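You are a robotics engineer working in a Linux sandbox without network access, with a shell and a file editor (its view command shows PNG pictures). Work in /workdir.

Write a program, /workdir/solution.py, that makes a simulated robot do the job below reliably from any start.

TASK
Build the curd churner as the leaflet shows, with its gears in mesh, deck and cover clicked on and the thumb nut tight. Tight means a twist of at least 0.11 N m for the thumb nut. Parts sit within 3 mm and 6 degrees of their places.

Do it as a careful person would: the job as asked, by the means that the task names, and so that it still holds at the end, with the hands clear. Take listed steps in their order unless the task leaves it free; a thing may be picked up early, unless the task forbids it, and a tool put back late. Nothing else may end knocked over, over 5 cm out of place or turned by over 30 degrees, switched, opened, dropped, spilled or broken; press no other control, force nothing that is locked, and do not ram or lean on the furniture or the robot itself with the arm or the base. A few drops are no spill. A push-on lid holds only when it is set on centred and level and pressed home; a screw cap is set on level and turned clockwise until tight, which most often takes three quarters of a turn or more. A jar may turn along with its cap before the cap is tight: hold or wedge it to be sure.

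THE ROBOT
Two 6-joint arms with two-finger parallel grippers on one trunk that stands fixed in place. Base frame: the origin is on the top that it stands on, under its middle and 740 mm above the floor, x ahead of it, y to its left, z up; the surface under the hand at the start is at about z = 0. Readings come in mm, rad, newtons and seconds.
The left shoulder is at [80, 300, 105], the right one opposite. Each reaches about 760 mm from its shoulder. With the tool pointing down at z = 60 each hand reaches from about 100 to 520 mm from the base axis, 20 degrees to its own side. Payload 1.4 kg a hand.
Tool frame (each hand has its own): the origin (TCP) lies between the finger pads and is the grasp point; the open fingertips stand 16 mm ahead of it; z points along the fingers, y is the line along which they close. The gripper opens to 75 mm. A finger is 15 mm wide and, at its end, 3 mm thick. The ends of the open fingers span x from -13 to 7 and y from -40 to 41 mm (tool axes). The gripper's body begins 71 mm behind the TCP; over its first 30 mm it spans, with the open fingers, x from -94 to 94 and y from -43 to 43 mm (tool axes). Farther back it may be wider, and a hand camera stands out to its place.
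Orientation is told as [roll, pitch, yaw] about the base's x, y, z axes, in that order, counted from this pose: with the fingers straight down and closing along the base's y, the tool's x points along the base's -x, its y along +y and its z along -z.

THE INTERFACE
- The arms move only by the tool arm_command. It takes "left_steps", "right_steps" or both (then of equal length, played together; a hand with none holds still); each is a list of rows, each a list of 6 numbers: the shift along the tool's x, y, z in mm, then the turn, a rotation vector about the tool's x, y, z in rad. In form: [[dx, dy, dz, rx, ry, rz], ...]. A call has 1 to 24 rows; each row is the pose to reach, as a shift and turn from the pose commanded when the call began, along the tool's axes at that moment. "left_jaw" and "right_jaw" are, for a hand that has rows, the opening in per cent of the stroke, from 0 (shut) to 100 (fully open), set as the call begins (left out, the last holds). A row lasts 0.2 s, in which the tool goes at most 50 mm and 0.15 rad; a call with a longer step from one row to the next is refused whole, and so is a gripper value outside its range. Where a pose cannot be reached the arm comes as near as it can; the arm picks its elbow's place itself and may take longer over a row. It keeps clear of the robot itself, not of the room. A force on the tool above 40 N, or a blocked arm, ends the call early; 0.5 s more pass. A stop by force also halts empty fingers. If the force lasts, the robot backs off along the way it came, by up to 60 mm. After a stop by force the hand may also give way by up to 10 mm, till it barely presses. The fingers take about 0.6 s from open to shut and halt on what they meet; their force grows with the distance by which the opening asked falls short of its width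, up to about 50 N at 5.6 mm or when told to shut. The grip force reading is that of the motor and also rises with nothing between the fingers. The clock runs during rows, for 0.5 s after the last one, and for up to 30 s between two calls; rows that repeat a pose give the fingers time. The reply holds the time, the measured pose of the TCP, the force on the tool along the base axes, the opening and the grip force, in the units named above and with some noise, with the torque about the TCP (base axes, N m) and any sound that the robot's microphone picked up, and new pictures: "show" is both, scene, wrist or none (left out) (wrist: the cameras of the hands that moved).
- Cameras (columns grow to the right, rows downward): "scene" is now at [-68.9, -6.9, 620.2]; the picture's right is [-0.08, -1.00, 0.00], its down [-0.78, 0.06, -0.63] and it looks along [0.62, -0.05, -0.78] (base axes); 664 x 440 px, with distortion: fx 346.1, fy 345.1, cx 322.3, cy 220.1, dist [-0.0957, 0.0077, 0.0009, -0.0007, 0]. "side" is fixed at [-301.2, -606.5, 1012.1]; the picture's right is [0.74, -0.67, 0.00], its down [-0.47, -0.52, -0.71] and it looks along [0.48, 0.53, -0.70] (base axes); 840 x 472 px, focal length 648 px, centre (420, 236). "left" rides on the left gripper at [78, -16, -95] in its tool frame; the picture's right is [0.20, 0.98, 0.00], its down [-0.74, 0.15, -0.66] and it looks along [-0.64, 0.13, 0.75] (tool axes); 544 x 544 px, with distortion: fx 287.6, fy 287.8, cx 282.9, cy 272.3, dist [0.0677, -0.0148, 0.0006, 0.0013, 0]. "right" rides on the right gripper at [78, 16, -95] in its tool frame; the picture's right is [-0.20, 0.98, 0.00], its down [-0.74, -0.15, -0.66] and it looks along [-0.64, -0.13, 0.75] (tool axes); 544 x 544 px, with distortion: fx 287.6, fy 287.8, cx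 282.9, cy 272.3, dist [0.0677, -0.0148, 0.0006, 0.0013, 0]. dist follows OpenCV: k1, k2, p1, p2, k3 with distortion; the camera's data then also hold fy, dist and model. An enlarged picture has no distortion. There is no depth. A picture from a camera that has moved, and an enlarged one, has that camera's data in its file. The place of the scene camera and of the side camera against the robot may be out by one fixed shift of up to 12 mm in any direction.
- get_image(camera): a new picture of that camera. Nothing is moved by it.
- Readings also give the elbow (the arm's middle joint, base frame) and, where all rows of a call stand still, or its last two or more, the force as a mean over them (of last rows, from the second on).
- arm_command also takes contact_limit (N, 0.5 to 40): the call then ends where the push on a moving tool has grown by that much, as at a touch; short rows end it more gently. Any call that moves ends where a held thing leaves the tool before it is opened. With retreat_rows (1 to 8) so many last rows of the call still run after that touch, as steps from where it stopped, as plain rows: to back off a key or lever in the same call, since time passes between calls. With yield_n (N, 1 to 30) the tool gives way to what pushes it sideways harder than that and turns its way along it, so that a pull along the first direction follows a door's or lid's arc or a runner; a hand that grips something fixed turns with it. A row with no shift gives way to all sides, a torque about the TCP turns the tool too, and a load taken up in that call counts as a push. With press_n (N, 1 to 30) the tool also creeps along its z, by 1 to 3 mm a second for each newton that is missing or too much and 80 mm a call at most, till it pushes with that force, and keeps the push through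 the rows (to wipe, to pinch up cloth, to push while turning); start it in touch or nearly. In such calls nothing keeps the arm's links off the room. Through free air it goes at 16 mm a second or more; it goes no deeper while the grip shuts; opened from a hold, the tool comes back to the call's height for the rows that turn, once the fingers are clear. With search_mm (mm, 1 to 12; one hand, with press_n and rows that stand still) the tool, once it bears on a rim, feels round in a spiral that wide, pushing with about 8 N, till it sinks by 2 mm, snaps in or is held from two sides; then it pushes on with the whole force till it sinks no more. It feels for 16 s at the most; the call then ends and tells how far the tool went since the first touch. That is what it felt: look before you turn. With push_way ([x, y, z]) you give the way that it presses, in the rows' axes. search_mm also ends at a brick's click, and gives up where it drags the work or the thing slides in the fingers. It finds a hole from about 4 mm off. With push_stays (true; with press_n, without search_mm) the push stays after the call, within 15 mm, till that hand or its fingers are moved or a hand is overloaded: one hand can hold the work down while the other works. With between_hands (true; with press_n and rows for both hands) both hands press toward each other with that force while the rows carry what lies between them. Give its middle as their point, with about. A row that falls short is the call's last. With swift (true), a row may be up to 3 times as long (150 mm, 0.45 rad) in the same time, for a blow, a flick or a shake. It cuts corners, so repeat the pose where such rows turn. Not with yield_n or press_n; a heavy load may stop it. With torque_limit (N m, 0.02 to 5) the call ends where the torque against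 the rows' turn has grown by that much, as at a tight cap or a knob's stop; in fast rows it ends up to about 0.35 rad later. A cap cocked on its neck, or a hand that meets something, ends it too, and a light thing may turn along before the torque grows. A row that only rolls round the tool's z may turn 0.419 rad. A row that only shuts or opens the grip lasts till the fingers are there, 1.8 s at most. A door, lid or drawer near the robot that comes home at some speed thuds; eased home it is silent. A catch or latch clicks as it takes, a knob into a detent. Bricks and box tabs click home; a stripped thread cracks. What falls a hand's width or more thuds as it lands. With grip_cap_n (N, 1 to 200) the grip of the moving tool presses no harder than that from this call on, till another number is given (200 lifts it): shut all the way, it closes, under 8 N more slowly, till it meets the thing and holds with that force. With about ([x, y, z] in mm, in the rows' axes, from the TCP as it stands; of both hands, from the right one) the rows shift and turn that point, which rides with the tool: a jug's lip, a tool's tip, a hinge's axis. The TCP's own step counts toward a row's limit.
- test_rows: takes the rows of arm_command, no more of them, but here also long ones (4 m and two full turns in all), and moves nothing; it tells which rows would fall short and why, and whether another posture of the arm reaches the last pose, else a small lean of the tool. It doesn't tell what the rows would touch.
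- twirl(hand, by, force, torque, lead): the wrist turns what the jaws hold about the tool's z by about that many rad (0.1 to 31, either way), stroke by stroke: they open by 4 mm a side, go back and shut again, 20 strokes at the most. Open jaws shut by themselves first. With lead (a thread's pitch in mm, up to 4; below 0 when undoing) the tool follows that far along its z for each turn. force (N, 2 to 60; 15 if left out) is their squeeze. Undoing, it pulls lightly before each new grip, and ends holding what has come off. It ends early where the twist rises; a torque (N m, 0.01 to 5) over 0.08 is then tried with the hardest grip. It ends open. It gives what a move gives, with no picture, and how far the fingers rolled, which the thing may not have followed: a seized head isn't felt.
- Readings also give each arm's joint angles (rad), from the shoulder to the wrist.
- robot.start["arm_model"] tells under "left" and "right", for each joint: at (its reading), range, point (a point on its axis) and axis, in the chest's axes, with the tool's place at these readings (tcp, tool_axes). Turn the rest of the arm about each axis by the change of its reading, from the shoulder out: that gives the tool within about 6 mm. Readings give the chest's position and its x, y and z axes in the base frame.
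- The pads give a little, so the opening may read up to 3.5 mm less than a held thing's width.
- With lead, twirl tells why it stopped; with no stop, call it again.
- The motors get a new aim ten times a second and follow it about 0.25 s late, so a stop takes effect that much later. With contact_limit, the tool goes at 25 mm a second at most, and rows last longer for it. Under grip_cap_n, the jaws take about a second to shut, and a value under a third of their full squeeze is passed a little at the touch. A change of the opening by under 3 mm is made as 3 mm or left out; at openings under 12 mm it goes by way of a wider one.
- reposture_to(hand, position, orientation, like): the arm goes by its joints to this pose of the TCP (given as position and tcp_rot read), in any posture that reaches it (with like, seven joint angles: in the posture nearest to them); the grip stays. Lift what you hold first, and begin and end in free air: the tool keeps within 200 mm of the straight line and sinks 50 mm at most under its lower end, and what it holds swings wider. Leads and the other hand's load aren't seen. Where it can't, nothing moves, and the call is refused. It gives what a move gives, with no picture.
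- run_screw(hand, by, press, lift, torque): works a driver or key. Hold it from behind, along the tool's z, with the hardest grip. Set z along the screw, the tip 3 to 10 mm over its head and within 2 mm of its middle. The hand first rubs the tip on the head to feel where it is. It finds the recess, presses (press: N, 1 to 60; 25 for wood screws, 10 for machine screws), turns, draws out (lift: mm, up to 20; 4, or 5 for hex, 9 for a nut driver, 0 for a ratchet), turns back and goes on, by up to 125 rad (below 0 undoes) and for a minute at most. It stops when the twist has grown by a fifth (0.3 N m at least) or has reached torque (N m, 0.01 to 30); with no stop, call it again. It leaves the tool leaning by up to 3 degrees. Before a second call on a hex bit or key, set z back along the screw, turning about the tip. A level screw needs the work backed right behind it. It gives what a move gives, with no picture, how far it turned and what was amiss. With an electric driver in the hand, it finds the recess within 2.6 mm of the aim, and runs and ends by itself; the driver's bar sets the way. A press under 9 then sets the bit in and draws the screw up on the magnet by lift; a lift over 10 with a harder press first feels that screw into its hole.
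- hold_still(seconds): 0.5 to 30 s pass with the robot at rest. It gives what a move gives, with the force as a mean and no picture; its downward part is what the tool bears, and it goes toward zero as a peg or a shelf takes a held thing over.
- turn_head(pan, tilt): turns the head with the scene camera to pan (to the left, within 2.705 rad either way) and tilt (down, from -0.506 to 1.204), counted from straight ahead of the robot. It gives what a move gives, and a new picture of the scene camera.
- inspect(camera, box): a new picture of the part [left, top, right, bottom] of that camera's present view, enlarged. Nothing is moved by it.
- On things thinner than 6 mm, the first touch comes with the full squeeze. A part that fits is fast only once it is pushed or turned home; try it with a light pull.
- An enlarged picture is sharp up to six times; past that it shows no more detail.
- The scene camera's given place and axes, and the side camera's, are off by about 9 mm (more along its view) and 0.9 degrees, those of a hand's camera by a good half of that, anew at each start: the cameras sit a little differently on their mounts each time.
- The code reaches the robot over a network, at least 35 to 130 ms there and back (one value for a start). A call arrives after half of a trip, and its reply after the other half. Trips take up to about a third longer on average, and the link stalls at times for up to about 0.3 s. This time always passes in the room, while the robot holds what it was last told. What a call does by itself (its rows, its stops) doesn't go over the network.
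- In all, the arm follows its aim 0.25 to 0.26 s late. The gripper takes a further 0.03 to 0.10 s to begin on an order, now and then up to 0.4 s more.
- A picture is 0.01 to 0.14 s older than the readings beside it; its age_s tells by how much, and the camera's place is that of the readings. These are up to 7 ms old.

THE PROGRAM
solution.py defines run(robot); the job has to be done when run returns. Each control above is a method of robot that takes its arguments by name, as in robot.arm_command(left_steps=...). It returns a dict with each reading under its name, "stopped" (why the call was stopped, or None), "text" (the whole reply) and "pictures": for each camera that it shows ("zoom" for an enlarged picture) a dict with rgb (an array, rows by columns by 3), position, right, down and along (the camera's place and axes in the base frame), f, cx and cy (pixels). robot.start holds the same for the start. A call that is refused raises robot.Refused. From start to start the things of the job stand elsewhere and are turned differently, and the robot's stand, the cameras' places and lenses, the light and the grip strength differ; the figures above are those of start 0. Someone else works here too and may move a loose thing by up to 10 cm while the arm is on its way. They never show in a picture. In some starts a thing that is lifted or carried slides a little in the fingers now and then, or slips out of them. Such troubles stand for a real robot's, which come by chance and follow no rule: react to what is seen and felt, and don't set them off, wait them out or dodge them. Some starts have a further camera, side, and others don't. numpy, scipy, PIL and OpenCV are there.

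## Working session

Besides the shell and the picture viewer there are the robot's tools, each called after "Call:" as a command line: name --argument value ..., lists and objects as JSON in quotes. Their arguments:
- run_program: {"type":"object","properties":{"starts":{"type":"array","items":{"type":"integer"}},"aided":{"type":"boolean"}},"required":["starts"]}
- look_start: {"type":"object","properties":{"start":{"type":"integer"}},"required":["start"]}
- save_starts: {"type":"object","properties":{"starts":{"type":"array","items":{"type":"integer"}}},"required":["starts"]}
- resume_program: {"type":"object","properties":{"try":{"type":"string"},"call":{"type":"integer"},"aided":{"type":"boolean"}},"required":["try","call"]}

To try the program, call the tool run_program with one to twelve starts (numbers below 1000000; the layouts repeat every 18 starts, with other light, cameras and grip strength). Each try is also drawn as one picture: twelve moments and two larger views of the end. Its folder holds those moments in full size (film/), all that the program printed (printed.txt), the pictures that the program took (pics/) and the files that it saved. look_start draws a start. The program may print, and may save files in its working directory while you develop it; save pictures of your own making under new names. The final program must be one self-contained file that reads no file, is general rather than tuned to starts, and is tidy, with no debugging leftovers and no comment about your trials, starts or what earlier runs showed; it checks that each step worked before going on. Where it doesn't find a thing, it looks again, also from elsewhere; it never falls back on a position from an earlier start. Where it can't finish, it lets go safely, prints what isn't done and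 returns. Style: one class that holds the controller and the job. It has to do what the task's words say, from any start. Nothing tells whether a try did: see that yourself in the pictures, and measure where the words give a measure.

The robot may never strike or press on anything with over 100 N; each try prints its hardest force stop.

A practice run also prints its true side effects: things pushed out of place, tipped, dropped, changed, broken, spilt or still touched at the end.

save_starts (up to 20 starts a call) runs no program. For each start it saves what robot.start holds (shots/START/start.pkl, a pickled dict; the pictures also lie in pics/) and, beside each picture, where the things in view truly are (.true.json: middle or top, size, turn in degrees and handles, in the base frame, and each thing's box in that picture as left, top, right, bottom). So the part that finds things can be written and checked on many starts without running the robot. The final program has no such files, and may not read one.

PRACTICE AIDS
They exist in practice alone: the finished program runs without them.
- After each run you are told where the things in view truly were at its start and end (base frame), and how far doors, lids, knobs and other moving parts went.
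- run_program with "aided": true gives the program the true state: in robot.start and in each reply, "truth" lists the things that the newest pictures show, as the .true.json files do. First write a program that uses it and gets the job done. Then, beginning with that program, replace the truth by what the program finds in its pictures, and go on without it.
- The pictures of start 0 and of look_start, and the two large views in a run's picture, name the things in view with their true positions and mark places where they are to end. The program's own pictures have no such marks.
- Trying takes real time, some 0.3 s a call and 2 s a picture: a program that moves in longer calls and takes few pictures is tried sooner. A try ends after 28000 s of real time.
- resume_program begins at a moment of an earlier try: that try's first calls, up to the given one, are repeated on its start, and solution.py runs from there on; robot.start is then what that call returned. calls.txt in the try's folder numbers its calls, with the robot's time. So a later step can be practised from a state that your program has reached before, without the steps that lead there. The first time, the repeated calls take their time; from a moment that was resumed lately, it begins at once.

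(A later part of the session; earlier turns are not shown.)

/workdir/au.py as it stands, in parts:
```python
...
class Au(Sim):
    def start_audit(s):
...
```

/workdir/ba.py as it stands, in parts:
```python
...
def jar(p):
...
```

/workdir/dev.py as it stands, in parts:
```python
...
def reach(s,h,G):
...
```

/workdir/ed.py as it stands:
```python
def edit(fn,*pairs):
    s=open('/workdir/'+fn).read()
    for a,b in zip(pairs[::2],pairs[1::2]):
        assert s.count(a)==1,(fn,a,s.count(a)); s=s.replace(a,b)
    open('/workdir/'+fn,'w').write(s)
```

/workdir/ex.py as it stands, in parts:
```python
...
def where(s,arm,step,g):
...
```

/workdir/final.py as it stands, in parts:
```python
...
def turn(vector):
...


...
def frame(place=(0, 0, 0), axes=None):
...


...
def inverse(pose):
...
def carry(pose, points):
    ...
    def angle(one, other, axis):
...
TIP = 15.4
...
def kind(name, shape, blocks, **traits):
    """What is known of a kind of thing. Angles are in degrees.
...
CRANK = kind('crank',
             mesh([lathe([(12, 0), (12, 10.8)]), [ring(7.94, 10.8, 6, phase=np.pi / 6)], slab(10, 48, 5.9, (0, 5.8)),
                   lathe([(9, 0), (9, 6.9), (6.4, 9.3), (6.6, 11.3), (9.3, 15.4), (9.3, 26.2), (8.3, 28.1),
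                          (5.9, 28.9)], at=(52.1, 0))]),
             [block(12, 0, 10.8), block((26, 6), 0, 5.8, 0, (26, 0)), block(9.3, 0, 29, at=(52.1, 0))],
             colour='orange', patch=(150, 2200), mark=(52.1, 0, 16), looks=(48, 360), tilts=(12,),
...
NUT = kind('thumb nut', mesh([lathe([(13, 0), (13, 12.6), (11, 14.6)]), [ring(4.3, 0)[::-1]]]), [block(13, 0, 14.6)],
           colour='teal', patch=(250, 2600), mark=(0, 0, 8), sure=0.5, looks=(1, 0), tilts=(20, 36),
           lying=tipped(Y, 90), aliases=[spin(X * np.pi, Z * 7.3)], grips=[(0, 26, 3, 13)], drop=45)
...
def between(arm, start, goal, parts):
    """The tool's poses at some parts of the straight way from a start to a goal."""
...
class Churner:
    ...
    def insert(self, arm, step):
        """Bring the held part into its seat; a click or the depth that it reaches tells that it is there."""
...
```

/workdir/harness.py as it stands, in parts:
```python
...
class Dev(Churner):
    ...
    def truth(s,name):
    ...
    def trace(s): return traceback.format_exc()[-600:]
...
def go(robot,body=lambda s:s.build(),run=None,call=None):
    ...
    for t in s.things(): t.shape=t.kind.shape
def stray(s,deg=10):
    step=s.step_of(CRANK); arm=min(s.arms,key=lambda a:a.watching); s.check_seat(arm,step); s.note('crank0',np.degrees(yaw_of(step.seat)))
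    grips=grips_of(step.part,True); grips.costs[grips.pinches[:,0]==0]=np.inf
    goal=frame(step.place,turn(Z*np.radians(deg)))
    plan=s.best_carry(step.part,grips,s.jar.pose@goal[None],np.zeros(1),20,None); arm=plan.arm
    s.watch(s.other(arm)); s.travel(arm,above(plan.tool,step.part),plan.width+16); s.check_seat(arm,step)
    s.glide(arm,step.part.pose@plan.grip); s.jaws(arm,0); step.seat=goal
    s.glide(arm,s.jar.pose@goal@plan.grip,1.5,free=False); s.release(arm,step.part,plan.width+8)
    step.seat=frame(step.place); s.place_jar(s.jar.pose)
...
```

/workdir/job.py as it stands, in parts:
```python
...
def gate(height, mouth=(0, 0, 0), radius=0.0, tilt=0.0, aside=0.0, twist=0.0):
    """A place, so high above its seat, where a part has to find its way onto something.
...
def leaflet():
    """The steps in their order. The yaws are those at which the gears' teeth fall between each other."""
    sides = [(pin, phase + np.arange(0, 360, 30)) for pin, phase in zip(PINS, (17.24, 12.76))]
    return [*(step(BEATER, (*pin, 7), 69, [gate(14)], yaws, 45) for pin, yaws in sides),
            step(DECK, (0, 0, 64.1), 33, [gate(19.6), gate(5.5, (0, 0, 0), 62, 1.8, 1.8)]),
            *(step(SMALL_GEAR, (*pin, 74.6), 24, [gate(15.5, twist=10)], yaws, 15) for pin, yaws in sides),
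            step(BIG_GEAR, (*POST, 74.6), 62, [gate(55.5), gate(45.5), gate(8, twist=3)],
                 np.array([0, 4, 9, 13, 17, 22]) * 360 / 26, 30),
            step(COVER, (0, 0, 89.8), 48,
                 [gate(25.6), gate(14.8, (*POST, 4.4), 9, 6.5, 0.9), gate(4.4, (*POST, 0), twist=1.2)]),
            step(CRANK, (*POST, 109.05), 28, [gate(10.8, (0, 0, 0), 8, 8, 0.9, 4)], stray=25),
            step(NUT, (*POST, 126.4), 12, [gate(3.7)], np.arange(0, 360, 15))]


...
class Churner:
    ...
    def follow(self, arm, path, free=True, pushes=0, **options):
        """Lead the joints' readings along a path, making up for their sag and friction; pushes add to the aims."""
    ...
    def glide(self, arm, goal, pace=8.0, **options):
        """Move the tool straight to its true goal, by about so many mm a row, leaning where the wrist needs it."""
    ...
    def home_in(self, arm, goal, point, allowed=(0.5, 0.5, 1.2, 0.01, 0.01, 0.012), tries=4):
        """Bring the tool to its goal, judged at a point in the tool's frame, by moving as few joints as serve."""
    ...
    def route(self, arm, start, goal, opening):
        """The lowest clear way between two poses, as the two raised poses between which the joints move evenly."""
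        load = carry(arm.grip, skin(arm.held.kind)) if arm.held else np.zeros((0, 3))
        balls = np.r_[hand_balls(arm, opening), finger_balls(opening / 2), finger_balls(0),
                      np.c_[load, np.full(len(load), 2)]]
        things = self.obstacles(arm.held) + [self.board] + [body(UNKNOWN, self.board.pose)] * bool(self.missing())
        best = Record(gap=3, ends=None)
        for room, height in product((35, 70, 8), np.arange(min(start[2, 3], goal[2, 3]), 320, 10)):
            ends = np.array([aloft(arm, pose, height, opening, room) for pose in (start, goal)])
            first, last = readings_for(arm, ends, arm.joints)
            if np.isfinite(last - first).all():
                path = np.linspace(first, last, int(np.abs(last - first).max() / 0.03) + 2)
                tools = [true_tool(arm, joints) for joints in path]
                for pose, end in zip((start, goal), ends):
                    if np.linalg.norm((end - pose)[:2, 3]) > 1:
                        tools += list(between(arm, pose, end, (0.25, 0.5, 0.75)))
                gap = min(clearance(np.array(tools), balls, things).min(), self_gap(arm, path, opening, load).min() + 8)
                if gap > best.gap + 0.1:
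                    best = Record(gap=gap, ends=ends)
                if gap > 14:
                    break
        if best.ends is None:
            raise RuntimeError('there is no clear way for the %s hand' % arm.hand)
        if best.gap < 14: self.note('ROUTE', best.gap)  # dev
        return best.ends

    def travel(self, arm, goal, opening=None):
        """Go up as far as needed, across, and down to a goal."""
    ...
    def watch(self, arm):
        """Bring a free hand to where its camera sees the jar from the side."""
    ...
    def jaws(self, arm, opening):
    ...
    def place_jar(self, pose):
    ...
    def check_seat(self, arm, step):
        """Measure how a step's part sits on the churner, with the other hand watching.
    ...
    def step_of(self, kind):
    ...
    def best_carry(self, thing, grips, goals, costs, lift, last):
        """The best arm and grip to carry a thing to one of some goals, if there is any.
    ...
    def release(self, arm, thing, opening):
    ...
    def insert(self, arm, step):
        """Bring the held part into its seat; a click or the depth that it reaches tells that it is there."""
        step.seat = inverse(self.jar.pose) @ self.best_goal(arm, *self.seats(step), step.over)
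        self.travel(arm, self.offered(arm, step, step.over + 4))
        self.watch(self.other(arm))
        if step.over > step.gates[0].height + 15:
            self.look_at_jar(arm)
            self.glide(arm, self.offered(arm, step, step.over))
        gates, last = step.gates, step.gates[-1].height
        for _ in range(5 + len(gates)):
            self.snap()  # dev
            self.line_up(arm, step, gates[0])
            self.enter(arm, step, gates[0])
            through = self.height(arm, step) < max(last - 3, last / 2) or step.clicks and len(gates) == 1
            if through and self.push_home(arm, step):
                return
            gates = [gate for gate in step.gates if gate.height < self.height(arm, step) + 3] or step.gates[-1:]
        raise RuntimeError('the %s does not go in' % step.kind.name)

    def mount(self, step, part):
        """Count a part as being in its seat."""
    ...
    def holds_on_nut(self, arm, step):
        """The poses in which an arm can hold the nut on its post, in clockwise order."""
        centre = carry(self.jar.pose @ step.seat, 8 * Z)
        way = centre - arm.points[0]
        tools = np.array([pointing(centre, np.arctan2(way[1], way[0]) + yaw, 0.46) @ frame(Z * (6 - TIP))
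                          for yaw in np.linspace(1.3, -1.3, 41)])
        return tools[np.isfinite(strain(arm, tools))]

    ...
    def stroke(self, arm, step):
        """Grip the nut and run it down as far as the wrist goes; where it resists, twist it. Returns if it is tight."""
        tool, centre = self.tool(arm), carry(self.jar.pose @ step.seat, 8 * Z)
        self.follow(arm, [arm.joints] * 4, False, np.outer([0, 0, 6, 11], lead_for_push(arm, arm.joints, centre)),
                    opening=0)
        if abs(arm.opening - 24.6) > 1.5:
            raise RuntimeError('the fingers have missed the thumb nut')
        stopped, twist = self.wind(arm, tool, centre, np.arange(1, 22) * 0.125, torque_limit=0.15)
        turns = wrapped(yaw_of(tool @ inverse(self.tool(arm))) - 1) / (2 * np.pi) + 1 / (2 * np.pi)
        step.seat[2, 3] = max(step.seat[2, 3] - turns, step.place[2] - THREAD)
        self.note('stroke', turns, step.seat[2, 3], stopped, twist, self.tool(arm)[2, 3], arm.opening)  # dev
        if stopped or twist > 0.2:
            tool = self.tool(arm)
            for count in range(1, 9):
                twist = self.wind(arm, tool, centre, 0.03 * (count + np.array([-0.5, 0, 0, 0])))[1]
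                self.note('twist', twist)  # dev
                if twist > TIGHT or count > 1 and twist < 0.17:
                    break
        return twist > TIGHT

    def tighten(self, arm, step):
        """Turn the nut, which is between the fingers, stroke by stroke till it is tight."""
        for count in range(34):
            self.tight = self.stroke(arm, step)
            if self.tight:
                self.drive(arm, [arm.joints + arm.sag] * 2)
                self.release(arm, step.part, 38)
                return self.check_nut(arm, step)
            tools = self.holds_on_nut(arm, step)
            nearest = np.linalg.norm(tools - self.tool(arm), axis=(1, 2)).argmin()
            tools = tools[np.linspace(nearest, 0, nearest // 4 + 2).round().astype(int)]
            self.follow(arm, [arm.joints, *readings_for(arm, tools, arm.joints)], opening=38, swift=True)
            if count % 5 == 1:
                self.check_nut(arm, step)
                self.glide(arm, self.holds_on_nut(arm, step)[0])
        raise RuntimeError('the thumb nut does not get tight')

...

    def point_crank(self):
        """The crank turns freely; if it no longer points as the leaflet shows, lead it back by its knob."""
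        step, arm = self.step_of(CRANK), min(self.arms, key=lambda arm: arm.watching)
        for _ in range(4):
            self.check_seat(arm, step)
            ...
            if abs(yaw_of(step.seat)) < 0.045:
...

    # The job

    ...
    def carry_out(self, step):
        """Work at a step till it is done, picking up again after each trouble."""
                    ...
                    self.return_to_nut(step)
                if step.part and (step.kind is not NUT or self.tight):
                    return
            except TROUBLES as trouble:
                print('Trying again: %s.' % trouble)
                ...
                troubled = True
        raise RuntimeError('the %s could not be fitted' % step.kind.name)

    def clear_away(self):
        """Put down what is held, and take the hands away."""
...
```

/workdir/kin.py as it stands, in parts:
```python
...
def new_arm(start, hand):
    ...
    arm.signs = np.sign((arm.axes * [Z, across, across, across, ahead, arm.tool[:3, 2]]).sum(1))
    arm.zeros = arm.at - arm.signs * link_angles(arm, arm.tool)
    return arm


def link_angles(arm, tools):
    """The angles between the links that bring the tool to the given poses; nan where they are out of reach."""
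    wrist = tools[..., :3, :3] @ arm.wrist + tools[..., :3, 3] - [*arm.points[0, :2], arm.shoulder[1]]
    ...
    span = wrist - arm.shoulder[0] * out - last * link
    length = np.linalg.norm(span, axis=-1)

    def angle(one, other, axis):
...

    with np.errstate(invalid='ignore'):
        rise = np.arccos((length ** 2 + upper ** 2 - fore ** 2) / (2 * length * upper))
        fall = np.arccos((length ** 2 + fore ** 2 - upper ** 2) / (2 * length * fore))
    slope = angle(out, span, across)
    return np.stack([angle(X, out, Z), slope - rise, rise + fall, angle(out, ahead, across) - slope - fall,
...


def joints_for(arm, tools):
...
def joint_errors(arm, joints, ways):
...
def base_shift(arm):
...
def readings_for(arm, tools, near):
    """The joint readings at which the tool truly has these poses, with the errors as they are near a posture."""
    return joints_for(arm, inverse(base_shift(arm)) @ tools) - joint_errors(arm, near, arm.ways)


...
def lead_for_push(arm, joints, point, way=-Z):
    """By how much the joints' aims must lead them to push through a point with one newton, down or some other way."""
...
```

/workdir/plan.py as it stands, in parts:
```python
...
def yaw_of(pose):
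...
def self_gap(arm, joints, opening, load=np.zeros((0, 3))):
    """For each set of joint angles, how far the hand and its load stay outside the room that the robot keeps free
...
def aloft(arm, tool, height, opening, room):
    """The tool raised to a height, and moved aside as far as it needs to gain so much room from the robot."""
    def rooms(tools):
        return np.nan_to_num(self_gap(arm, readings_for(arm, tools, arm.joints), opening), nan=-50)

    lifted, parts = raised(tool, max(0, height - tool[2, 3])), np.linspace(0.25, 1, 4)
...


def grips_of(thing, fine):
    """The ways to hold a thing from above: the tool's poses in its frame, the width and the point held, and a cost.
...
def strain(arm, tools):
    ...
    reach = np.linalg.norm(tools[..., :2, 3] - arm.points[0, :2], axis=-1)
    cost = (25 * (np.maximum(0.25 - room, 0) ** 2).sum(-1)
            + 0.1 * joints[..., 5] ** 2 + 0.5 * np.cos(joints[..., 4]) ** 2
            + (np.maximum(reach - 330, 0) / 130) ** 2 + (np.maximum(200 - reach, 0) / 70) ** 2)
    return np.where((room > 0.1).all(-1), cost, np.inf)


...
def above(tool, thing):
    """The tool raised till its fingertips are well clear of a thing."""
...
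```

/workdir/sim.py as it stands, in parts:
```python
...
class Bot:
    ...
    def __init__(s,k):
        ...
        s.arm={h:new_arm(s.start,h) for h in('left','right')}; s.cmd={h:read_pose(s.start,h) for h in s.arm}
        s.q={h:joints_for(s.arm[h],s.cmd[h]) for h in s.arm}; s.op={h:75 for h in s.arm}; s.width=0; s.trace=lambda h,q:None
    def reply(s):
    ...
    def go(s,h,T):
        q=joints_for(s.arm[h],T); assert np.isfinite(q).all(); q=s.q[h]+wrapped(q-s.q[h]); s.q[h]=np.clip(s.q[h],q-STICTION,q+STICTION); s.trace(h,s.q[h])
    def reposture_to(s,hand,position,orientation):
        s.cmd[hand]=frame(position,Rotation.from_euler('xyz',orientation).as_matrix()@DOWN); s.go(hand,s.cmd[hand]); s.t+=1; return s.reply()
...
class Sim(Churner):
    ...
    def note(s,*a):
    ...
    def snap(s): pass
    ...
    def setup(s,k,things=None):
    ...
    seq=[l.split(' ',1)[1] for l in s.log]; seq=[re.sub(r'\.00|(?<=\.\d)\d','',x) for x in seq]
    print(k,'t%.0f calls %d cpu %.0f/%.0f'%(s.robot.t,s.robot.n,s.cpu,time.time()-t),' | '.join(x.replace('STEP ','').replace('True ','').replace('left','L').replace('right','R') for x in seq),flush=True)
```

```bash
cd /workdir && cp job.py job_v50.py && cp plan.py plan_v50.py && cp kin.py kin_v50.py && python - <<'E'
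from ed import edit
edit('kin.py',
'''    arm.zeros = arm.at - arm.signs * link_angles(arm, arm.tool)
''','''    arm.zeros = arm.at - arm.signs * link_angles(arm, arm.tool)
    arm.limits[0, 2] = arm.zeros[2] + 0.05  # the elbow is never to stand quite straight
''',
'''"""The angles between the links that bring the tool to the given poses; nan where they are out of reach."""''',
'''"""The angles between the links that bring the tool to the given poses, or stretch the arm toward them."""''',
'''    length = np.linalg.norm(span, axis=-1)
''','''    length = np.clip(np.linalg.norm(span, axis=-1), abs(upper - fore) + 0.01, upper + fore - 0.01)
''',
'''    with np.errstate(invalid='ignore'):
        rise = np.arccos((length ** 2 + upper ** 2 - fore ** 2) / (2 * length * upper))
        fall = np.arccos((length ** 2 + fore ** 2 - upper ** 2) / (2 * length * fore))
''','''    rise = np.arccos((length ** 2 + upper ** 2 - fore ** 2) / (2 * length * upper))
    fall = np.arccos((length ** 2 + fore ** 2 - upper ** 2) / (2 * length * fore))
''',
'''    """The joint readings at which the tool truly has these poses, with the errors as they are near a posture."""
    return joints_for(arm, inverse(base_shift(arm)) @ tools) - joint_errors(arm, near, arm.ways)
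''','''    """The joint readings at which the tool truly has these poses, with the errors as they are near a posture;
    nan where they are out of reach."""
    joints = joints_for(arm, inverse(base_shift(arm)) @ tools)
    return np.where(joints[..., 2:3] > arm.limits[0, 2], joints, np.nan) - joint_errors(arm, near, arm.ways)
''')
edit('plan.py',
'''    """The tool raised to a height, and moved aside as far as it needs to gain so much room from the robot."""
    def rooms(tools):
        return np.nan_to_num(self_gap(arm, readings_for(arm, tools, arm.joints), opening), nan=-50)
''','''    """The tool raised to a height, and moved aside as far as it needs to gain so much room from the robot and from
    the end of its reach."""
    def rooms(tools):
        joints = readings_for(arm, tools, arm.joints)
        slack = 200 * (joints[:, 2] - arm.limits[0, 2] - 0.2)
        return np.nan_to_num(np.minimum(self_gap(arm, joints, opening), slack), nan=-50)
''',
'''    cost = (25 * (np.maximum(0.25 - room, 0) ** 2).sum(-1)
''','''    cost = (25 * (np.maximum(0.25 - room, 0) ** 2).sum(-1) + 40 * np.maximum(0.8 - room[..., 2], 0) ** 2
''',
'''    return np.where((room > 0.1).all(-1), cost, np.inf)''','''    return np.where((room > [0.1, 0.1, 0.3, 0.1, 0.1, 0.1]).all(-1), cost, np.inf)''')
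edit('job.py',
'''[gate(10.8, (0, 0, 0), 8, 8, 0.9, 4)], stray=25),''','''[gate(10.8, (0, 0, 0), 8, 8, 0.9, 4)], stray=180),''',
'''0.46) @ frame(Z * (6 - TIP))''','''0.46) @ frame(Z * (5 - TIP))''',
'''        self.follow(arm, [arm.joints] * 4, False, np.outer([0, 0, 6, 11], lead_for_push(arm, arm.joints, centre)),
                    opening=0)
''','''        self.follow(arm, [arm.joints] * 5, False, np.outer([0, 0, 0, 6, 11], lead_for_push(arm, arm.joints, centre)),
                    opening=0)
''')
s=open('job.py').read()
a=s.index('    def point_crank(self):'); b=s.index('    # The job')
s=s[:a]+'''    def lead_crank(self, step):
        """Take the crank by its knob and lead it back toward its place, as far as suits one grip."""
        def cranks(*yaws):
            return np.array([self.jar.pose @ frame(step.place, turn(Z * yaw)) for yaw in yaws])

        goal = yaw_of(step.seat) - np.clip(yaw_of(step.seat), -0.8, 0.8)
        grips = grips_of(step.part, True)
        grips.costs[grips.pinches[:, 0] == 0] = np.inf
        plan = self.best_carry(step.part, grips, cranks(goal), np.zeros(1), 20, None)
        if not plan:
            raise RuntimeError('there is no way to take the crank by its knob')
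        arm = plan.arm
        self.travel(arm, above(plan.tool, step.part), plan.width + 16)
        self.check_seat(arm, step)
        self.glide(arm, step.part.pose @ plan.grip)
        self.home_in(arm, step.part.pose @ plan.grip, carry(inverse(plan.grip), plan.pinch))
        self.jaws(arm, 0)
        arc = np.linspace(yaw_of(step.seat), goal, int(abs(goal - yaw_of(step.seat)) / 0.035) + 3)
        self.follow(arm, readings_for(arm, cranks(*arc, goal) @ plan.grip, arm.joints), False)
        step.seat = frame(step.place, turn(Z * goal))
        self.place_jar(self.jar.pose)
        self.release(arm, step.part, plan.width + 8)

    def point_crank(self):
        """The crank turns freely; see that it still points as the leaflet shows, or bring it back."""
        step = self.step_of(CRANK)
        for _ in range(7):
            for arm in self.arms:
                self.watch(arm)
            if self.check_seat(self.arms[0], step) is None:
                raise RuntimeError('the crank is not seen')
            self.note('crank', np.degrees(yaw_of(step.seat)))  # dev
            if abs(yaw_of(step.seat)) < 0.045:
                return
            self.lead_crank(step)
        raise RuntimeError('the crank stays turned aside')

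'''+s[b:]
open('job.py','w').write(s)
edit('job.py',
'''                if step.part and (step.kind is not NUT or self.tight):
                    return
''','''                if self.tight:
                    self.snap()  # dev
                    return self.point_crank()
                if step.part and step.kind is not NUT:
                    return
''',
'''        raise RuntimeError('the %s could not be fitted' % step.kind.name)''',
'''        raise RuntimeError('too much went wrong at the %s' % ('crank' if self.tight else step.kind.name))''',
'''            self.snap()  # dev
            self.point_crank()
''','')
edit('sim.py',"s.trace=lambda h,q:None","s.trace=lambda h,q:None; s.bend=9",
"s.trace(h,s.q[h])\n","s.trace(h,s.q[h]); s.bend=min(s.bend,s.q[h][2]-s.arm[h].zeros[2])\n",
"""print(k,'t%.0f calls %d cpu""","""print(k,'bend %.2f'%s.robot.bend,'t%.0f calls %d cpu""")
E
(python sim.py 0 1 2 3 4 5 6 7 8 > v/s1.txt 2>&1 &) ; python sim.py 9 10 11 12 13 14 15 16 17 > v/s2.txt 2>&1; sleep 20; cat v/s1.txt v/s2.txt | grep -v 'is built' | cut -c1-420; grep -c 'is built' v/s1.txt v/s2.txt
```

```text
0 bend 0.70 t837 calls 273 cpu 2/13 beater L 2.8 8.2 15 | beater L 2.3 8.2 10 | deck L 3.5 7.9 15 | small gear L 3.1 15 15 | small gear L 4.2 15 25 | big gear R 4.3 18 25 | cover R 4.9 29 25 | crank L 6.3 18.6 25 | thumb nut R 4.2 26 25
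1 bend 0.46 t835 calls 277 cpu 7/21 beater L 3.3 8.2 20 | beater L 2.7 8.2 15 | deck R False 5.4 7.9 24 | SETDOWN [337.2 -331.5 9.0] 0 | deck R 3.5 7.9 20 | small gear L 4.4 15 15 | small gear R 4.5 15 20 | big gear R 4.6 18 20 | cover R 4.8 29 20 | crank R 5.8 18.6 20 | thumb nut R 3.4 26 15
2 bend 0.43 t1002 calls 331 cpu 5/18 beater L 2.4 8.2 15 | beater L False 54.6 24.5 120 | SETDOWN [305.7 -122.2 21.2] 90.2 | beater R False 10.2 8.2 60 | SETDOWN [438.7 -229.8 9.0] 0 | beater R 6.2 8.2 32 | deck L 2.3 7.9 15 | small gear L 6.0 15 32 | small gear R 6.6 15 32 | big gear L 3.0 18 15 | cover L 5.8 29 25 | crank L 5.5 24 15 | thumb nut R 5.4 26 32
3 bend 0.57 t929 calls 310 cpu 8/21 beater L False 22.8 8.2 60 | SETDOWN [415.5 308.4 9.0] 0 | beater L 3.4 8.2 20 | beater L False 53.1 8.2 108 | SETDOWN [395.4 181.9 25.0] 89.6 | beater L False 5.7 8.2 60 | SETDOWN [415.5 308.4 9.0] 0 | beater L 2.7 8.2 15 | deck L 4.8 7.9 20 | small gear R 5.2 15 32 | small gear R 4.2 15 10 | big gear R 3.7 18 20 | cover R 3.9 29 20 | crank L 7.4 24 20 | thumb nut R 2.9 26 15
4 bend 0.44 t938 calls 309 cpu 11/24 beater L False 7.0 8.2 60 | SETDOWN [263.8 -131.3 9.0] 0 | beater L 3.7 8.2 20 | beater R False 7.1 8.2 60 | SETDOWN [263.8 -131.3 9.0] 0 | beater R 3.4 8.2 20 | deck L 2.2 7.9 10 | small gear L 2.8 15 5 | small gear L 4.1 15 20 | big gear L 2.5 18 15 | cover R 4.2 29 20 | crank L 6.2 24 20 | thumb nut R 3.2 26 20
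5 bend 0.46 t777 calls 255 cpu 2/16 beater L 4.0 8.2 25 | beater L 3.2 8.2 15 | deck R 12.2 7.9 32 | small gear R 4.2 15 20 | small gear R 4.2 15 15 | big gear R 3.3 18 20 | cover R 5.7 29 20 | crank R 5.4 18.6 15 | thumb nut R 3.7 26 15
6 bend 0.59 t805 calls 266 cpu 2/15 beater L 3.5 8.2 15 | beater L 3.2 8.2 15 | deck L 4.5 7.9 25 | small gear R 4.2 15 20 | small gear R 5.8 15 30 | big gear R 4.6 18 20 | cover R 4.9 29 20 | crank L 7.6 24 20 | thumb nut R 3.4 26 15
7 bend 0.43 t854 calls 284 cpu 6/19 beater L 3.3 8.2 20 | beater R False 5.9 8.2 60 | SETDOWN [354.7 -327.9 9.0] 0 | beater R 3.1 8.2 20 | deck L 3.5 7.9 20 | small gear L 4.7 15 15 | small gear R 4.7 15 15 | big gear R 3.2 18 20 | cover R 4.7 29 20 | crank R 9.8 18.6 40 | thumb nut R 3.2 26 15
8 bend 0.46 t825 calls 274 cpu 2/12 beater L 2.4 8.2 15 | beater L 2.1 8.2 10 | deck L 2.4 7.9 15 | small gear L 2.7 15 10 | small gear L 2.9 15 5 | big gear L 5.7 18 32 | cover R 6.1 29 32 | crank L 6.8 18.6 30 | thumb nut R 5.3 26 32
9 bend 0.43 t855 calls 291 cpu 5/15 beater L 2.4 8.2 15 | beater L 2.1 8.2 10 | deck L 2.1 7.9 15 | small gear L 2.8 15 10 | small gear L 3.7 15 15 | big gear R 6.8 18 32 | cover R 6.2 29 32 | crank L 5.2 18.6 20 | thumb nut R False 5.9 26 48 | SETDOWN [377.0 -238.5 9.0] 0 | thumb nut R 5.3 26 32
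10 bend 0.46 t895 calls 302 cpu 3/15 beater L 3.0 8.2 10 | beater R False 54.9 24.5 48 | SETDOWN [268.5 -140.0 9.0] 0 | beater L 3.7 8.2 20 | deck L 2.4 7.9 15 | small gear L 3.2 15 25 | small gear L 3.4 15 25 | big gear L 4.7 18 20 | cover L 4.8 29 20 | crank L 4.7 18.6 20 | thumb nut R 5.0 26 25
11 bend 0.47 t829 calls 278 cpu 3/13 beater L 2.4 8.2 15 | beater L 2.1 8.2 10 | deck L 2.3 7.9 15 | small gear L 3.2 15 10 | small gear L 5.9 15 32 | big gear L 3.0 18 15 | cover L 5.6 29 25 | crank L 6.9 18.6 30 | thumb nut R 5.0 26 32
12 bend 0.44 t900 calls 292 cpu 4/16 beater L 2.5 8.2 15 | beater L 2.8 8.2 10 | deck L 4.5 7.9 25 | small gear L 4.1 15 15 | small gear R 6.1 15 20 | big gear R 4.3 18 25 | cover R 5.4 29 25 | crank L False 9.1 18.6 60 | SETDOWN [382.5 243.8 12.2] 15 | crank L 5.5 18.6 25 | thumb nut R 3.8 26 20
13 bend 0.50 t792 calls 261 cpu 2/13 beater R 3.5 8.2 20 | beater L 2.8 8.2 15 | deck L 4.2 7.9 25 | small gear R 4.4 15 15 | small gear R 5.7 15 30 | big gear R 3.4 18 25 | cover R 3.9 29 15 | crank R 7.3 18.6 32 | thumb nut R 3.0 26 15
14 bend 0.41 t995 calls 338 cpu 9/23 beater L 2.4 8.2 10 | beater L False 63.2 24.5 90 | SETDOWN [397.3 389.5 22.4] 92.8 | beater L False 8.9 8.2 60 | SETDOWN [282.4 -62.5 9.0] 0 | beater L 2.6 8.2 10 | deck L 2.0 7.9 15 | small gear L 3.2 15 20 | small gear L 5.0 15 25 | big gear L 5.3 18 25 | cover L False 5.6 29 6 | SETDOWN [379.4 378.2 9.0] 0 | cover L 3.4 29 15 | crank L 5.0 18.6 20 | thumb nut R 6.3 26 32
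15 bend 0.49 t909 calls 300 cpu 4/15 beater L 3.6 8.2 20 | beater L False 54.4 32 108 | SETDOWN [330.2 274.8 24.9] 89.4 | beater L False 22.5 32 48 | SETDOWN [468.7 317.1 9.0] 0 | beater L 3.1 8.2 15 | deck L 3.5 7.9 20 | small gear L 3.9 15 15 | small gear R 3.6 15 15 | big gear R 3.7 18 20 | cover R 6.0 29 25 | crank L 7.9 18.6 32 | thumb nut R 3.6 26 20
16 bend 0.43 t810 calls 272 cpu 3/13 beater L 2.4 8.2 10 | beater L 2.1 8.2 10 | deck L 2.4 7.9 15 | small gear L 2.5 15 10 | small gear L 4.5 15 10 | big gear L 5.4 18 25 | cover L 5.6 29 25 | crank L 5.6 24 20 | thumb nut R 5.3 26 32
17 bend 0.46 t814 calls 271 cpu 13/25 beater L 2.1 8.2 10 | beater L 2.0 8.2 10 | deck L 2.8 7.9 10 | small gear L 2.8 15 10 | small gear L 4.9 15 25 | big gear R 4.4 18 20 | cover R False 3.6 29 0 | SETDOWN [299.3 -160.2 9.0] 0 | cover R 5.5 29 30 | crank R 23.9 18.6 40 | thumb nut R 2.9 26 15
v/s1.txt:9
v/s2.txt:9
```

```bash
cd /workdir && mkdir -p /tmp/old && cp vis.py shapes.py find.py harness.py sim.py geo.py fake.py /tmp/old/ && cp job_v50.py /tmp/old/job.py && cp plan_v50.py /tmp/old/plan.py && cp kin_v50.py /tmp/old/kin.py && cat fake.py | head -8 && cd /tmp/old && ln -sfn /workdir/shots shots && (python sim.py 2 5 7 14 17 1 9 2>&1 | grep -v 'is built' | cut -c1-420 > /workdir/v/s1.txt &) ; cd /workdir; python au.py $(seq 18 45) 2>&1 | cut -c1-260; cat v/s1.txt
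```

```text
# dev: offline robot that replays the survey tiles of starts 18..35
import glob,pickle,json,os,cv2,numpy as np
def lay(k): return glob.glob('/workdir/runs/01[01]_start%d'%(k+18))[0]
def truth(k):
    T={}
    for f in glob.glob('/workdir/shots/%d/pics/*.true.json'%k):
        d=json.load(open(f)); d=d if isinstance(d,list) else d.get('things',d)
        for t in d: T[t['name'],tuple(t['centre'])]=t
Still running in the background as job /tmp/bash_jobs.1000/03db21547ab3 (pid 11535).
```

```bash
cat /tmp/bash_jobs.1000/03db21547ab3/stdout | tail -n +9
```

```text
18 t848 OK  | 
19 t838 OK decR:5 | hand 5 small gear r travel mid0 [331.4 4.6 139.0] op14 deck;
20 t952 OK beaL:53 beaL:11 | 
21 t922 OK beaL:23 beaL:53 beaL:6 | 
22 t935 OK beaL:7 beaR:8 | 
23 t877 OK decR:6 covR:4 | 
24 t805 OK  | hand 2 small gear r travel mid0 [330.3 11.4 138.5] op14 deck;
25 t881 OK beaR:6 | hand 5 small gear r travel mid0 [331.7 8.2 139.3] op14 deck;
26 t822 OK  | 
27 t849 OK thuR:6 | 
28 t898 OK beaR:53 | self 2 beater r -;
29 t835 OK  | 
30 t936 OK craL:9 | 
31 t798 OK  | hand 1 small gear r travel mid0 [332.5 -6.4 138.4] op14 deck;
32 t1005 OK beaL:62 beaL:8 covL:5 | 
33 t897 OK beaL:58 beaL:7 | 
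34 t809 OK  | 
35 t780 OK craR:14 | 
36 t838 OK  | 
37 t844 OK decR:6 | hand 4 small gear r travel mid0 [331.1 4.6 139.4] op14 deck;
38 t924 OK beaL:54 beaL:5 | 
39 t938 OK beaL:23 beaL:53 beaL:6 | 
40 t935 OK beaL:7 beaR:7 | 
41 t807 OK decR:14 | hand 5 small gear r travel mid0 [345.9 43.3 138.9] op14 deck;
42 t790 OK  | hand 3 small gear r travel mid0 [329.9 11.6 140.0] op14 deck;
43 t882 OK beaR:6 | 
44 t836 OK  | 
45 t842 OK thuR:6 | 
2 bend 0.20 t983 calls 327 cpu 5/17 beater L 2.4 8.2 15 | beater L False 54.6 24.5 120 | SETDOWN [305.7 -122.2 21.2] 90.2 | beater R False 6.3 8.2 48 | SETDOWN [317.9 -90.5 9.0] 0 | beater L 3.2 8.2 10 | deck L 2.3 7.9 15 | small gear L 5.5 15 25 | small gear R 5.7 15 20 | big gear L 3.0 18 15 | cover L 5.6 29 20 | crank L 5.4 24 15 | thumb nut R 5.0 26 25
5 bend 0.42 t759 calls 251 cpu 2/15 beater L 3.8 8.2 20 | beater L 3.1 8.2 15 | deck R 7.4 7.9 32 | small gear R 3.9 15 15 | small gear R 3.3 15 15 | big gear R 3.3 18 20 | cover R 5.7 29 20 | crank R 5.4 18.6 15 | thumb nut R 3.7 26 15
7 bend 0.55 t824 calls 278 cpu 6/19 beater L 3.3 8.2 15 | beater L False 5.8 8.2 60 | SETDOWN [339.4 312.2 9.0] 0 | beater L 2.6 8.2 15 | deck L 3.5 7.9 20 | small gear R 3.9 15 15 | small gear R 3.5 15 15 | big gear R 3.2 18 20 | cover R 4.7 29 20 | crank L 7.1 24 20 | thumb nut R 3.2 26 15
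14 bend 0.03 t983 calls 337 cpu 10/23 beater L 2.4 8.2 15 | beater L False 59.4 24.5 90 | SETDOWN [397.3 389.5 22.4] 92.8 | beater L False 6 8.2 48 | SETDOWN [359.4 378.1 9.0] 0 | beater L 2.1 8.2 10 | deck L 2.0 7.9 15 | small gear L 3.1 15 20 | small gear L 4.9 15 20 | big gear L 5.0 18 20 | cover L False 5.5 29 0 | SETDOWN [379.4 378.2 9.0] 0 | cover L 3.4 29 15 | crank L 5.0 18.6 20 | thumb nut R 6.0 26 25
17 bend 0.35 t807 calls 268 cpu 17/29 beater L 2.1 8.2 10 | beater L 2.0 8.2 10 | deck L 2.8 7.9 10 | small gear L 2.8 15 10 | small gear L 3.4 15 32 | big gear R 3.3 18 20 | cover R False 3.6 29 0 | SETDOWN [299.3 -160.2 9.0] 0 | cover R 5.5 29 30 | crank R 24.0 18.6 40 | thumb nut R 2.9 26 15
1 bend 0.38 t778 calls 264 cpu 7/19 beater L 3.3 8.2 20 | beater L 2.7 8.2 15 | deck R False 5.3 7.9 18 | SETDOWN [337.2 -331.5 9.0] 0 | deck R 3.5 7.9 20 | small gear R 4.1 15 15 | small gear R 3.9 15 15 | big gear R 4.0 18 15 | cover R 4.8 29 20 | crank R 5.7 18.6 15 | thumb nut R 3.4 26 15
9 bend 0.38 t838 calls 288 cpu 5/14 beater L 2.4 8.2 15 | beater L 2.1 8.2 10 | deck L 2.1 7.9 15 | small gear L 2.6 15 10 | small gear L 3.6 15 10 | big gear R 5.2 18 25 | cover R 5.9 29 25 | crank L 5.0 18.6 20 | thumb nut R False 4.9 26 48 | SETDOWN [317.2 -198.3 9.0] 0 | thumb nut R 4.8 26 25
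```

```bash
cd /workdir && python - <<'E'
from ed import edit
edit('plan.py','40 * np.maximum(0.8 - room[..., 2], 0) ** 2','40 * np.maximum(0.62 - room[..., 2], 0) ** 2')
E
cp au.py /tmp/old/; (cd /tmp/old; python au.py 19 24 25 31 37 41 42 2>&1 | cut -c1-260 > /workdir/v/s1.txt; cd /workdir; python sim.py 1 2 5 7 9 14 2>&1 | grep -v 'is built' | cut -c1-420 >> v/s1.txt ) & python au.py 19 24 25 31 37 41 42 2>&1 | cut -c1-260; wait; cat v/s1.txt
```

```text
19 t797 OK decR:5 | 
24 t796 OK  | hand 2 small gear r travel mid0 [330.3 11.4 140.2] op14 deck;
25 t884 OK beaR:6 | 
31 t791 OK  | hand 2 small gear r travel mid0 [331.9 -4.5 138.7] op14 deck;
37 t803 OK decR:6 | 
41 t808 OK decR:11 | hand 5 small gear r travel mid0 [345.9 43.3 138.9] op14 deck;
42 t779 OK  | hand 4 small gear r travel mid0 [329.3 13.0 139.4] op14 deck;
19 t784 OK decR:5 | 
24 t795 OK  | 
25 t870 OK beaR:6 | 
31 t803 OK  | 
37 t789 OK decR:6 | 
41 t798 OK decR:11 | hand 5 small gear r travel mid0 [345.9 43.3 138.9] op14 deck;
42 t769 OK  | hand 4 small gear r travel mid0 [329.3 13.0 139.4] op14 deck;
1 bend 0.46 t791 calls 266 cpu 6/20 beater L 3.3 8.2 20 | beater L 2.7 8.2 15 | deck R False 5.3 7.9 18 | SETDOWN [337.2 -331.5 9.0] 0 | deck R 3.5 7.9 20 | small gear R 4.1 15 15 | small gear R 4.5 15 10 | big gear R 4.6 18 20 | cover R 4.8 29 20 | crank R 5.7 18.6 15 | thumb nut R 3.4 26 15
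2 bend 0.43 t998 calls 330 cpu 5/18 beater L 2.4 8.2 15 | beater L False 54.6 24.5 120 | SETDOWN [305.7 -122.2 21.2] 90.2 | beater R False 7.4 8.2 60 | SETDOWN [438.7 -229.8 9.0] 0 | beater R 5.9 8.2 25 | deck L 2.3 7.9 15 | small gear L 5.5 15 25 | small gear R 5.8 15 25 | big gear L 3.0 18 15 | cover L 5.7 29 20 | crank L 5.4 24 15 | thumb nut R 5.0 26 25
5 bend 0.46 t770 calls 254 cpu 2/15 beater L 3.8 8.2 20 | beater L 3.1 8.2 15 | deck R 8.5 7.9 32 | small gear R 3.9 15 15 | small gear R 3.4 15 15 | big gear R 3.3 18 20 | cover R 5.7 29 20 | crank R 5.4 18.6 15 | thumb nut R 3.7 26 15
7 bend 0.60 t833 calls 280 cpu 5/18 beater L 3.3 8.2 15 | beater L False 5.8 8.2 60 | SETDOWN [339.4 312.2 9.0] 0 | beater L 2.6 8.2 15 | deck L 3.5 7.9 20 | small gear R 3.9 15 15 | small gear R 3.5 15 10 | big gear R 3.2 18 20 | cover R 4.7 29 20 | crank L 7.5 24 20 | thumb nut R 3.2 26 15
9 bend 0.43 t843 calls 275 cpu 5/14 beater L 2.4 8.2 15 | beater L 2.1 8.2 10 | deck L 2.1 7.9 15 | small gear L 2.6 15 10 | small gear L 3.6 15 10 | big gear R 5.5 18 25 | cover R 5.9 29 25 | crank L 5.0 18.6 20 | thumb nut R False 5.7 26 48 | SETDOWN [277.5 -118.1 9.0] 0 | thumb nut L 3.6 26 15
14 bend 0.41 t989 calls 338 cpu 9/22 beater L 2.4 8.2 15 | beater L False 60.1 24.5 90 | SETDOWN [397.3 389.5 22.4] 92.8 | beater L False 7.1 8.2 54 | SETDOWN [359.4 378.1 9.0] 0 | beater L 2.1 8.2 10 | deck L 2.0 7.9 15 | small gear L 3.1 15 20 | small gear L 4.9 15 20 | big gear L 5.2 18 25 | cover L False 5.5 29 0 | SETDOWN [379.4 378.2 9.0] 0 | cover L 3.4 29 15 | crank L 5.0 18.6 20 | thumb nut R 6.3 26 32
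```

```bash
cd /workdir && python - <<'E'
from ed import edit
edit('job.py',
'between(arm, pose, end, (0.25, 0.5, 0.75))','between(arm, pose, end, np.linspace(0.1, 0.9, 9))',
'''    def lead_crank(self, step):
        """Take the crank by its knob and lead it back toward its place, as far as suits one grip."""''',
'''    def lead_crank(self, step, goal):
        """Take the crank by its knob and lead it round to an angle."""''',
'''        goal = yaw_of(step.seat) - np.clip(yaw_of(step.seat), -0.8, 0.8)
''','',
'''            self.note('crank', np.degrees(yaw_of(step.seat)))  # dev
            if abs(yaw_of(step.seat)) < 0.045:
                return
            self.lead_crank(step)
''','''            astray = yaw_of(step.seat)
            self.note('crank', np.degrees(astray))  # dev
            if abs(astray) < 0.045:
                return
            self.lead_crank(step, astray - np.clip(astray, -0.8, 0.8))
''')
s=open('harness.py').read()
s=s[:s.index('def stray(')]+'''def stray(s,*degs):
    step=s.step_of(CRANK)
    for d in degs:
        for a in s.arms: s.watch(a)
        s.check_seat(s.arms[0],step); s.note('crank0',np.degrees(yaw_of(step.seat))); s.lead_crank(step,np.radians(d))
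    step.seat=frame(step.place); s.place_jar(s.jar.pose); s.note(s.truth('crank'),s.truth('deck'))
def strayed(*degs):
    def body(s):
        for n,o in zip(leaflet(),s.steps): o.stray=n.stray
        for a in s.arms: a.limits[0,2]=a.zeros[2]+0.05
        stray(s,*degs); s.carry_out(s.steps[-1]); s.note(s.truth('crank'),s.truth('deck')); s.clear_away()
    return body
'''
open('harness.py','w').write(s)
E
cat > cr.py <<'E'
# logic test of leading the crank back from any angle
from au import *
class C(Au):
    def check_seat(s,arm,step): return 0
for k in map(int,sys.argv[1:]):
    o=[]
    for deg in (-170,-110,-56,-10,10,60,120):
        s=C(Bot(k)); s.setup(k); s.start_audit(); s.cur='crank'
        for st in s.steps:
            st.seat=frame(st.place,turn(Z*np.radians(deg)*(st.kind is CRANK))); s.mount(st,next(t for t in s.loose if t.kind is st.kind))
        s.robot.width=18.6
        try: s.point_crank(); r='ok'
        except RuntimeError as e: r=str(e)
        o.append('%d:%s t%.0f %s'%(deg,r,s.robot.t,' '.join('%s %.0f'%(n,v[0]) for n,v in s.ev.items() if v[0]<6)))
    print(k,' | '.join(o),flush=True)
E
python cr.py 8 17 > v/s1.txt 2>&1 & python cr.py 0 14 5; wait; cat v/s1.txt; ls runs | grep 046; for d in runs/046*; do grep -h SNAP $d/log.txt | tail -1; done | tr '\n' ' '
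```

```text
0 -170:ok t107  | -110:ok t82  | -56:ok t60  | -10:ok t37  | 10:ok t37  | 60:ok t63  | 120:ok t89 
14 -170:ok t121  | -110:ok t95  | -56:ok t69 arms 6 | -10:ok t43 arms 6 | 10:ok t43  | 60:ok t68  | 120:ok t96 
5 -170:ok t107  | -110:ok t84  | -56:ok t60  | -10:ok t37  | 10:ok t39  | 60:ok t66  | 120:ok t88 
8 -170:ok t120  | -110:ok t94  | -56:ok t68 arms 6 | -10:ok t41 arms 6 | 10:ok t41  | 60:ok t67  | 120:ok t93 
17 -170:ok t106  | -110:ok t82  | -56:ok t59  | -10:ok t38  | 10:ok t37  | 60:ok t59  | 120:ok t89 
046_start100
046_start101
046_start102
046_start105
046_start106
046_start107
046_start91
046_start92
046_start93
046_start96
046_start97
046_start99
#601 t976 SNAP #544 t902 SNAP #620 t1081 SNAP #592 t1023 SNAP #539 t922 SNAP #552 t902 SNAP #553 t890 SNAP #616 t1028 SNAP #684 t1131 SNAP #603 t1050 SNAP #553 t948 SNAP #591 t976 SNAP 
```

```bash
cd /workdir && cat > solution.py <<'E'
import sys; sys.path.insert(0,'/workdir')
from harness import *
def run(robot): go(robot,strayed(-45,-95),'046_start101',544)
E
echo ok
```

```text
ok
```

Call:
resume_program --try "046_start101" --call 544 --aided true

```text
start 101: the program ran to its end; ended at 999 s after 49 calls; force stops 1, the hardest at 40 N; side effects: none; picture: runs/051_start101/film.png
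truly, at the start (base frame, mm): churner beater middle [192.0, 105.0, 42.0], turned 139.0 degrees; small gear middle [209.0, -210.0, 9.0], turned 79.0 degrees; churner beater middle [304.0, 229.0, 51.0], turned -2.0 degrees; small gear middle [234.0, -88.0, 18.0], turned -132.0 degrees; big gear middle [216.0, 12.0, 30.0], turned -31.0 degrees; churner crank middle [194.0, 344.0, 15.0], turned 42.0 degrees; gear deck middle [442.0, 275.0, 43.0], turned -91.0 degrees; gear cover middle [353.0, -85.0, 18.0], turned -28.0 degrees; thumb nut middle [406.0, -234.0, 17.0], turned 20.0 degrees; churner jar middle [345.0, 90.0, 44.0], turned -90.0 degrees; churner work board middle [375.0, 90.0, 12.0], turned -90.0 degrees; purple stock tumbler middle [680.0, -375.0, 45.0], turned 90.0 degrees; churner leaflet middle [652.0, 80.0, 133.0], turned -90.0 degrees; red stock tumbler middle [675.0, -460.0, 45.0], turned 90.0 degrees; blue stock tumbler middle [585.0, 625.0, 45.0], turned 90.0 degrees; yellow stock tumbler middle [685.0, 555.0, 45.0], turned 90.0 degrees
truly, at the end (base frame, mm): churner beater middle [372.0, 107.0, 58.0], turned -179.0 degrees; small gear middle [337.0, 116.0, 92.0], turned 178.0 degrees; churner beater middle [337.0, 117.0, 58.0], turned -2.0 degrees; small gear middle [372.0, 107.0, 92.0], turned 3.0 degrees; big gear middle [346.0, 78.0, 106.0], turned 33.0 degrees; churner crank middle [325.0, 64.0, 131.0], turned -145.0 degrees; gear deck middle [349.0, 92.0, 107.0], turned -105.0 degrees; gear cover middle [349.0, 92.0, 108.0], turned -106.0 degrees; thumb nut middle [346.0, 79.0, 137.0], turned 35.0 degrees; churner jar middle [349.0, 92.0, 44.0], turned -105.0 degrees; churner work board middle [375.0, 90.0, 12.0], turned -90.0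 degrees; churner leaflet middle [652.0, 80.0, 133.0], turned -90.0 degrees; purple stock tumbler middle [680.0, -375.0, 45.0], turned 90.0 degrees
force on the tool passed its limit at 40 N (the readings are from after the stop) (hand on the other arm); the commanded pose is now the measured one

calls 593 real 202
```

```bash
cd /workdir && cp final_050.py solution.py; cut -c1-220 runs/051_start101/log.txt; cat runs/051_start101/printed.txt
```

```text
#550 t913 o101 look jar 64/1246 61/1141 72/1188 [0.0 -0.0 0.1 0.0 -0.0 -0.0 0.1 0.0 0.0 0.1]
#553 t913 o102 seat crank 76/148 64/239 66/239 [0.1 0.2 -0.2 0.0 2.9 -1.4 65.0 64.5 32.5 28.2]
#553 t913 crank0 -3.52
#558 t925 o103 look jar 58/1619 63/1177 79/853 [0.4 -0.2 -0.4 0.1 0.1 -0.0 0.0 -0.0 0.0 -0.0]
#561 t925 o104 seat crank 50/375 60/237 74/100 [0.0 0.7 -1.2 0.1 2.1 -0.4 55.6 31.4 34.2 20.7]
#571 t948 o105 look jar 60/1219 59/1157 71/1171 [0.0 0.0 0.3 0.1 -0.1 -0.0 0.1 -0.0 0.0 -0.0]
#574 t948 o106 seat crank 57/278 50/327 71/236 [-0.3 0.0 -0.2 -0.4 2.9 3.0 57.2 30.6 57.7 19.4]
#574 t948 crank0 -41.97
#579 t960 o107 look jar 63/1470 60/1142 75/621 [-0.0 0.0 -0.4 0.1 0.1 -0.1 0.0 0.0 -0.0 -0.0]
#582 t960 o108 seat crank 46/133 38/187 0/0 [-0.2 -0.3 -0.5 0.0 0.0 139.6 39.8 39.7 34.2 22.6]
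#592 t998 STOPPED stopped in row 24 (left hand): the force on the tool passed its limit at 40 N (the reading
#593 t999                                                    ~~~~~~~~~~~~^^^^^^^^^^^^^^^^^^^^
  File "/workdir/job.py", line 866, in lead_crank
    self.follow(arm, readings_for(arm, cranks(*arc, goal) @ plan.grip, arm.joints), False)
    ~~~~~~~~~~~^^^^^^^^^^^^^^^^^^^^^^^^^^^^^^^^^^^^^^^^^^^^^^^^^^^^^^^^^^^^^^^^^^^^^^^^^^^
  File "/workdir/job.py", line 134, in follow
    stopped = self.drive(arm, np.array(aims) + pushes, **options)
  File "/workdir/job.py", line 123, in drive
    raise RuntimeError(why)
RuntimeError: stopped in row 24 (left hand): the force on the tool passed its limit at 40 N (the readings are from after the stop) (hand on the other arm); the commanded pose is now the measured one

force on the tool passed its limit at 40 N (the readings are from after the stop) (hand on the other arm); the commanded pose is now the measured one

calls 593 real 202
```

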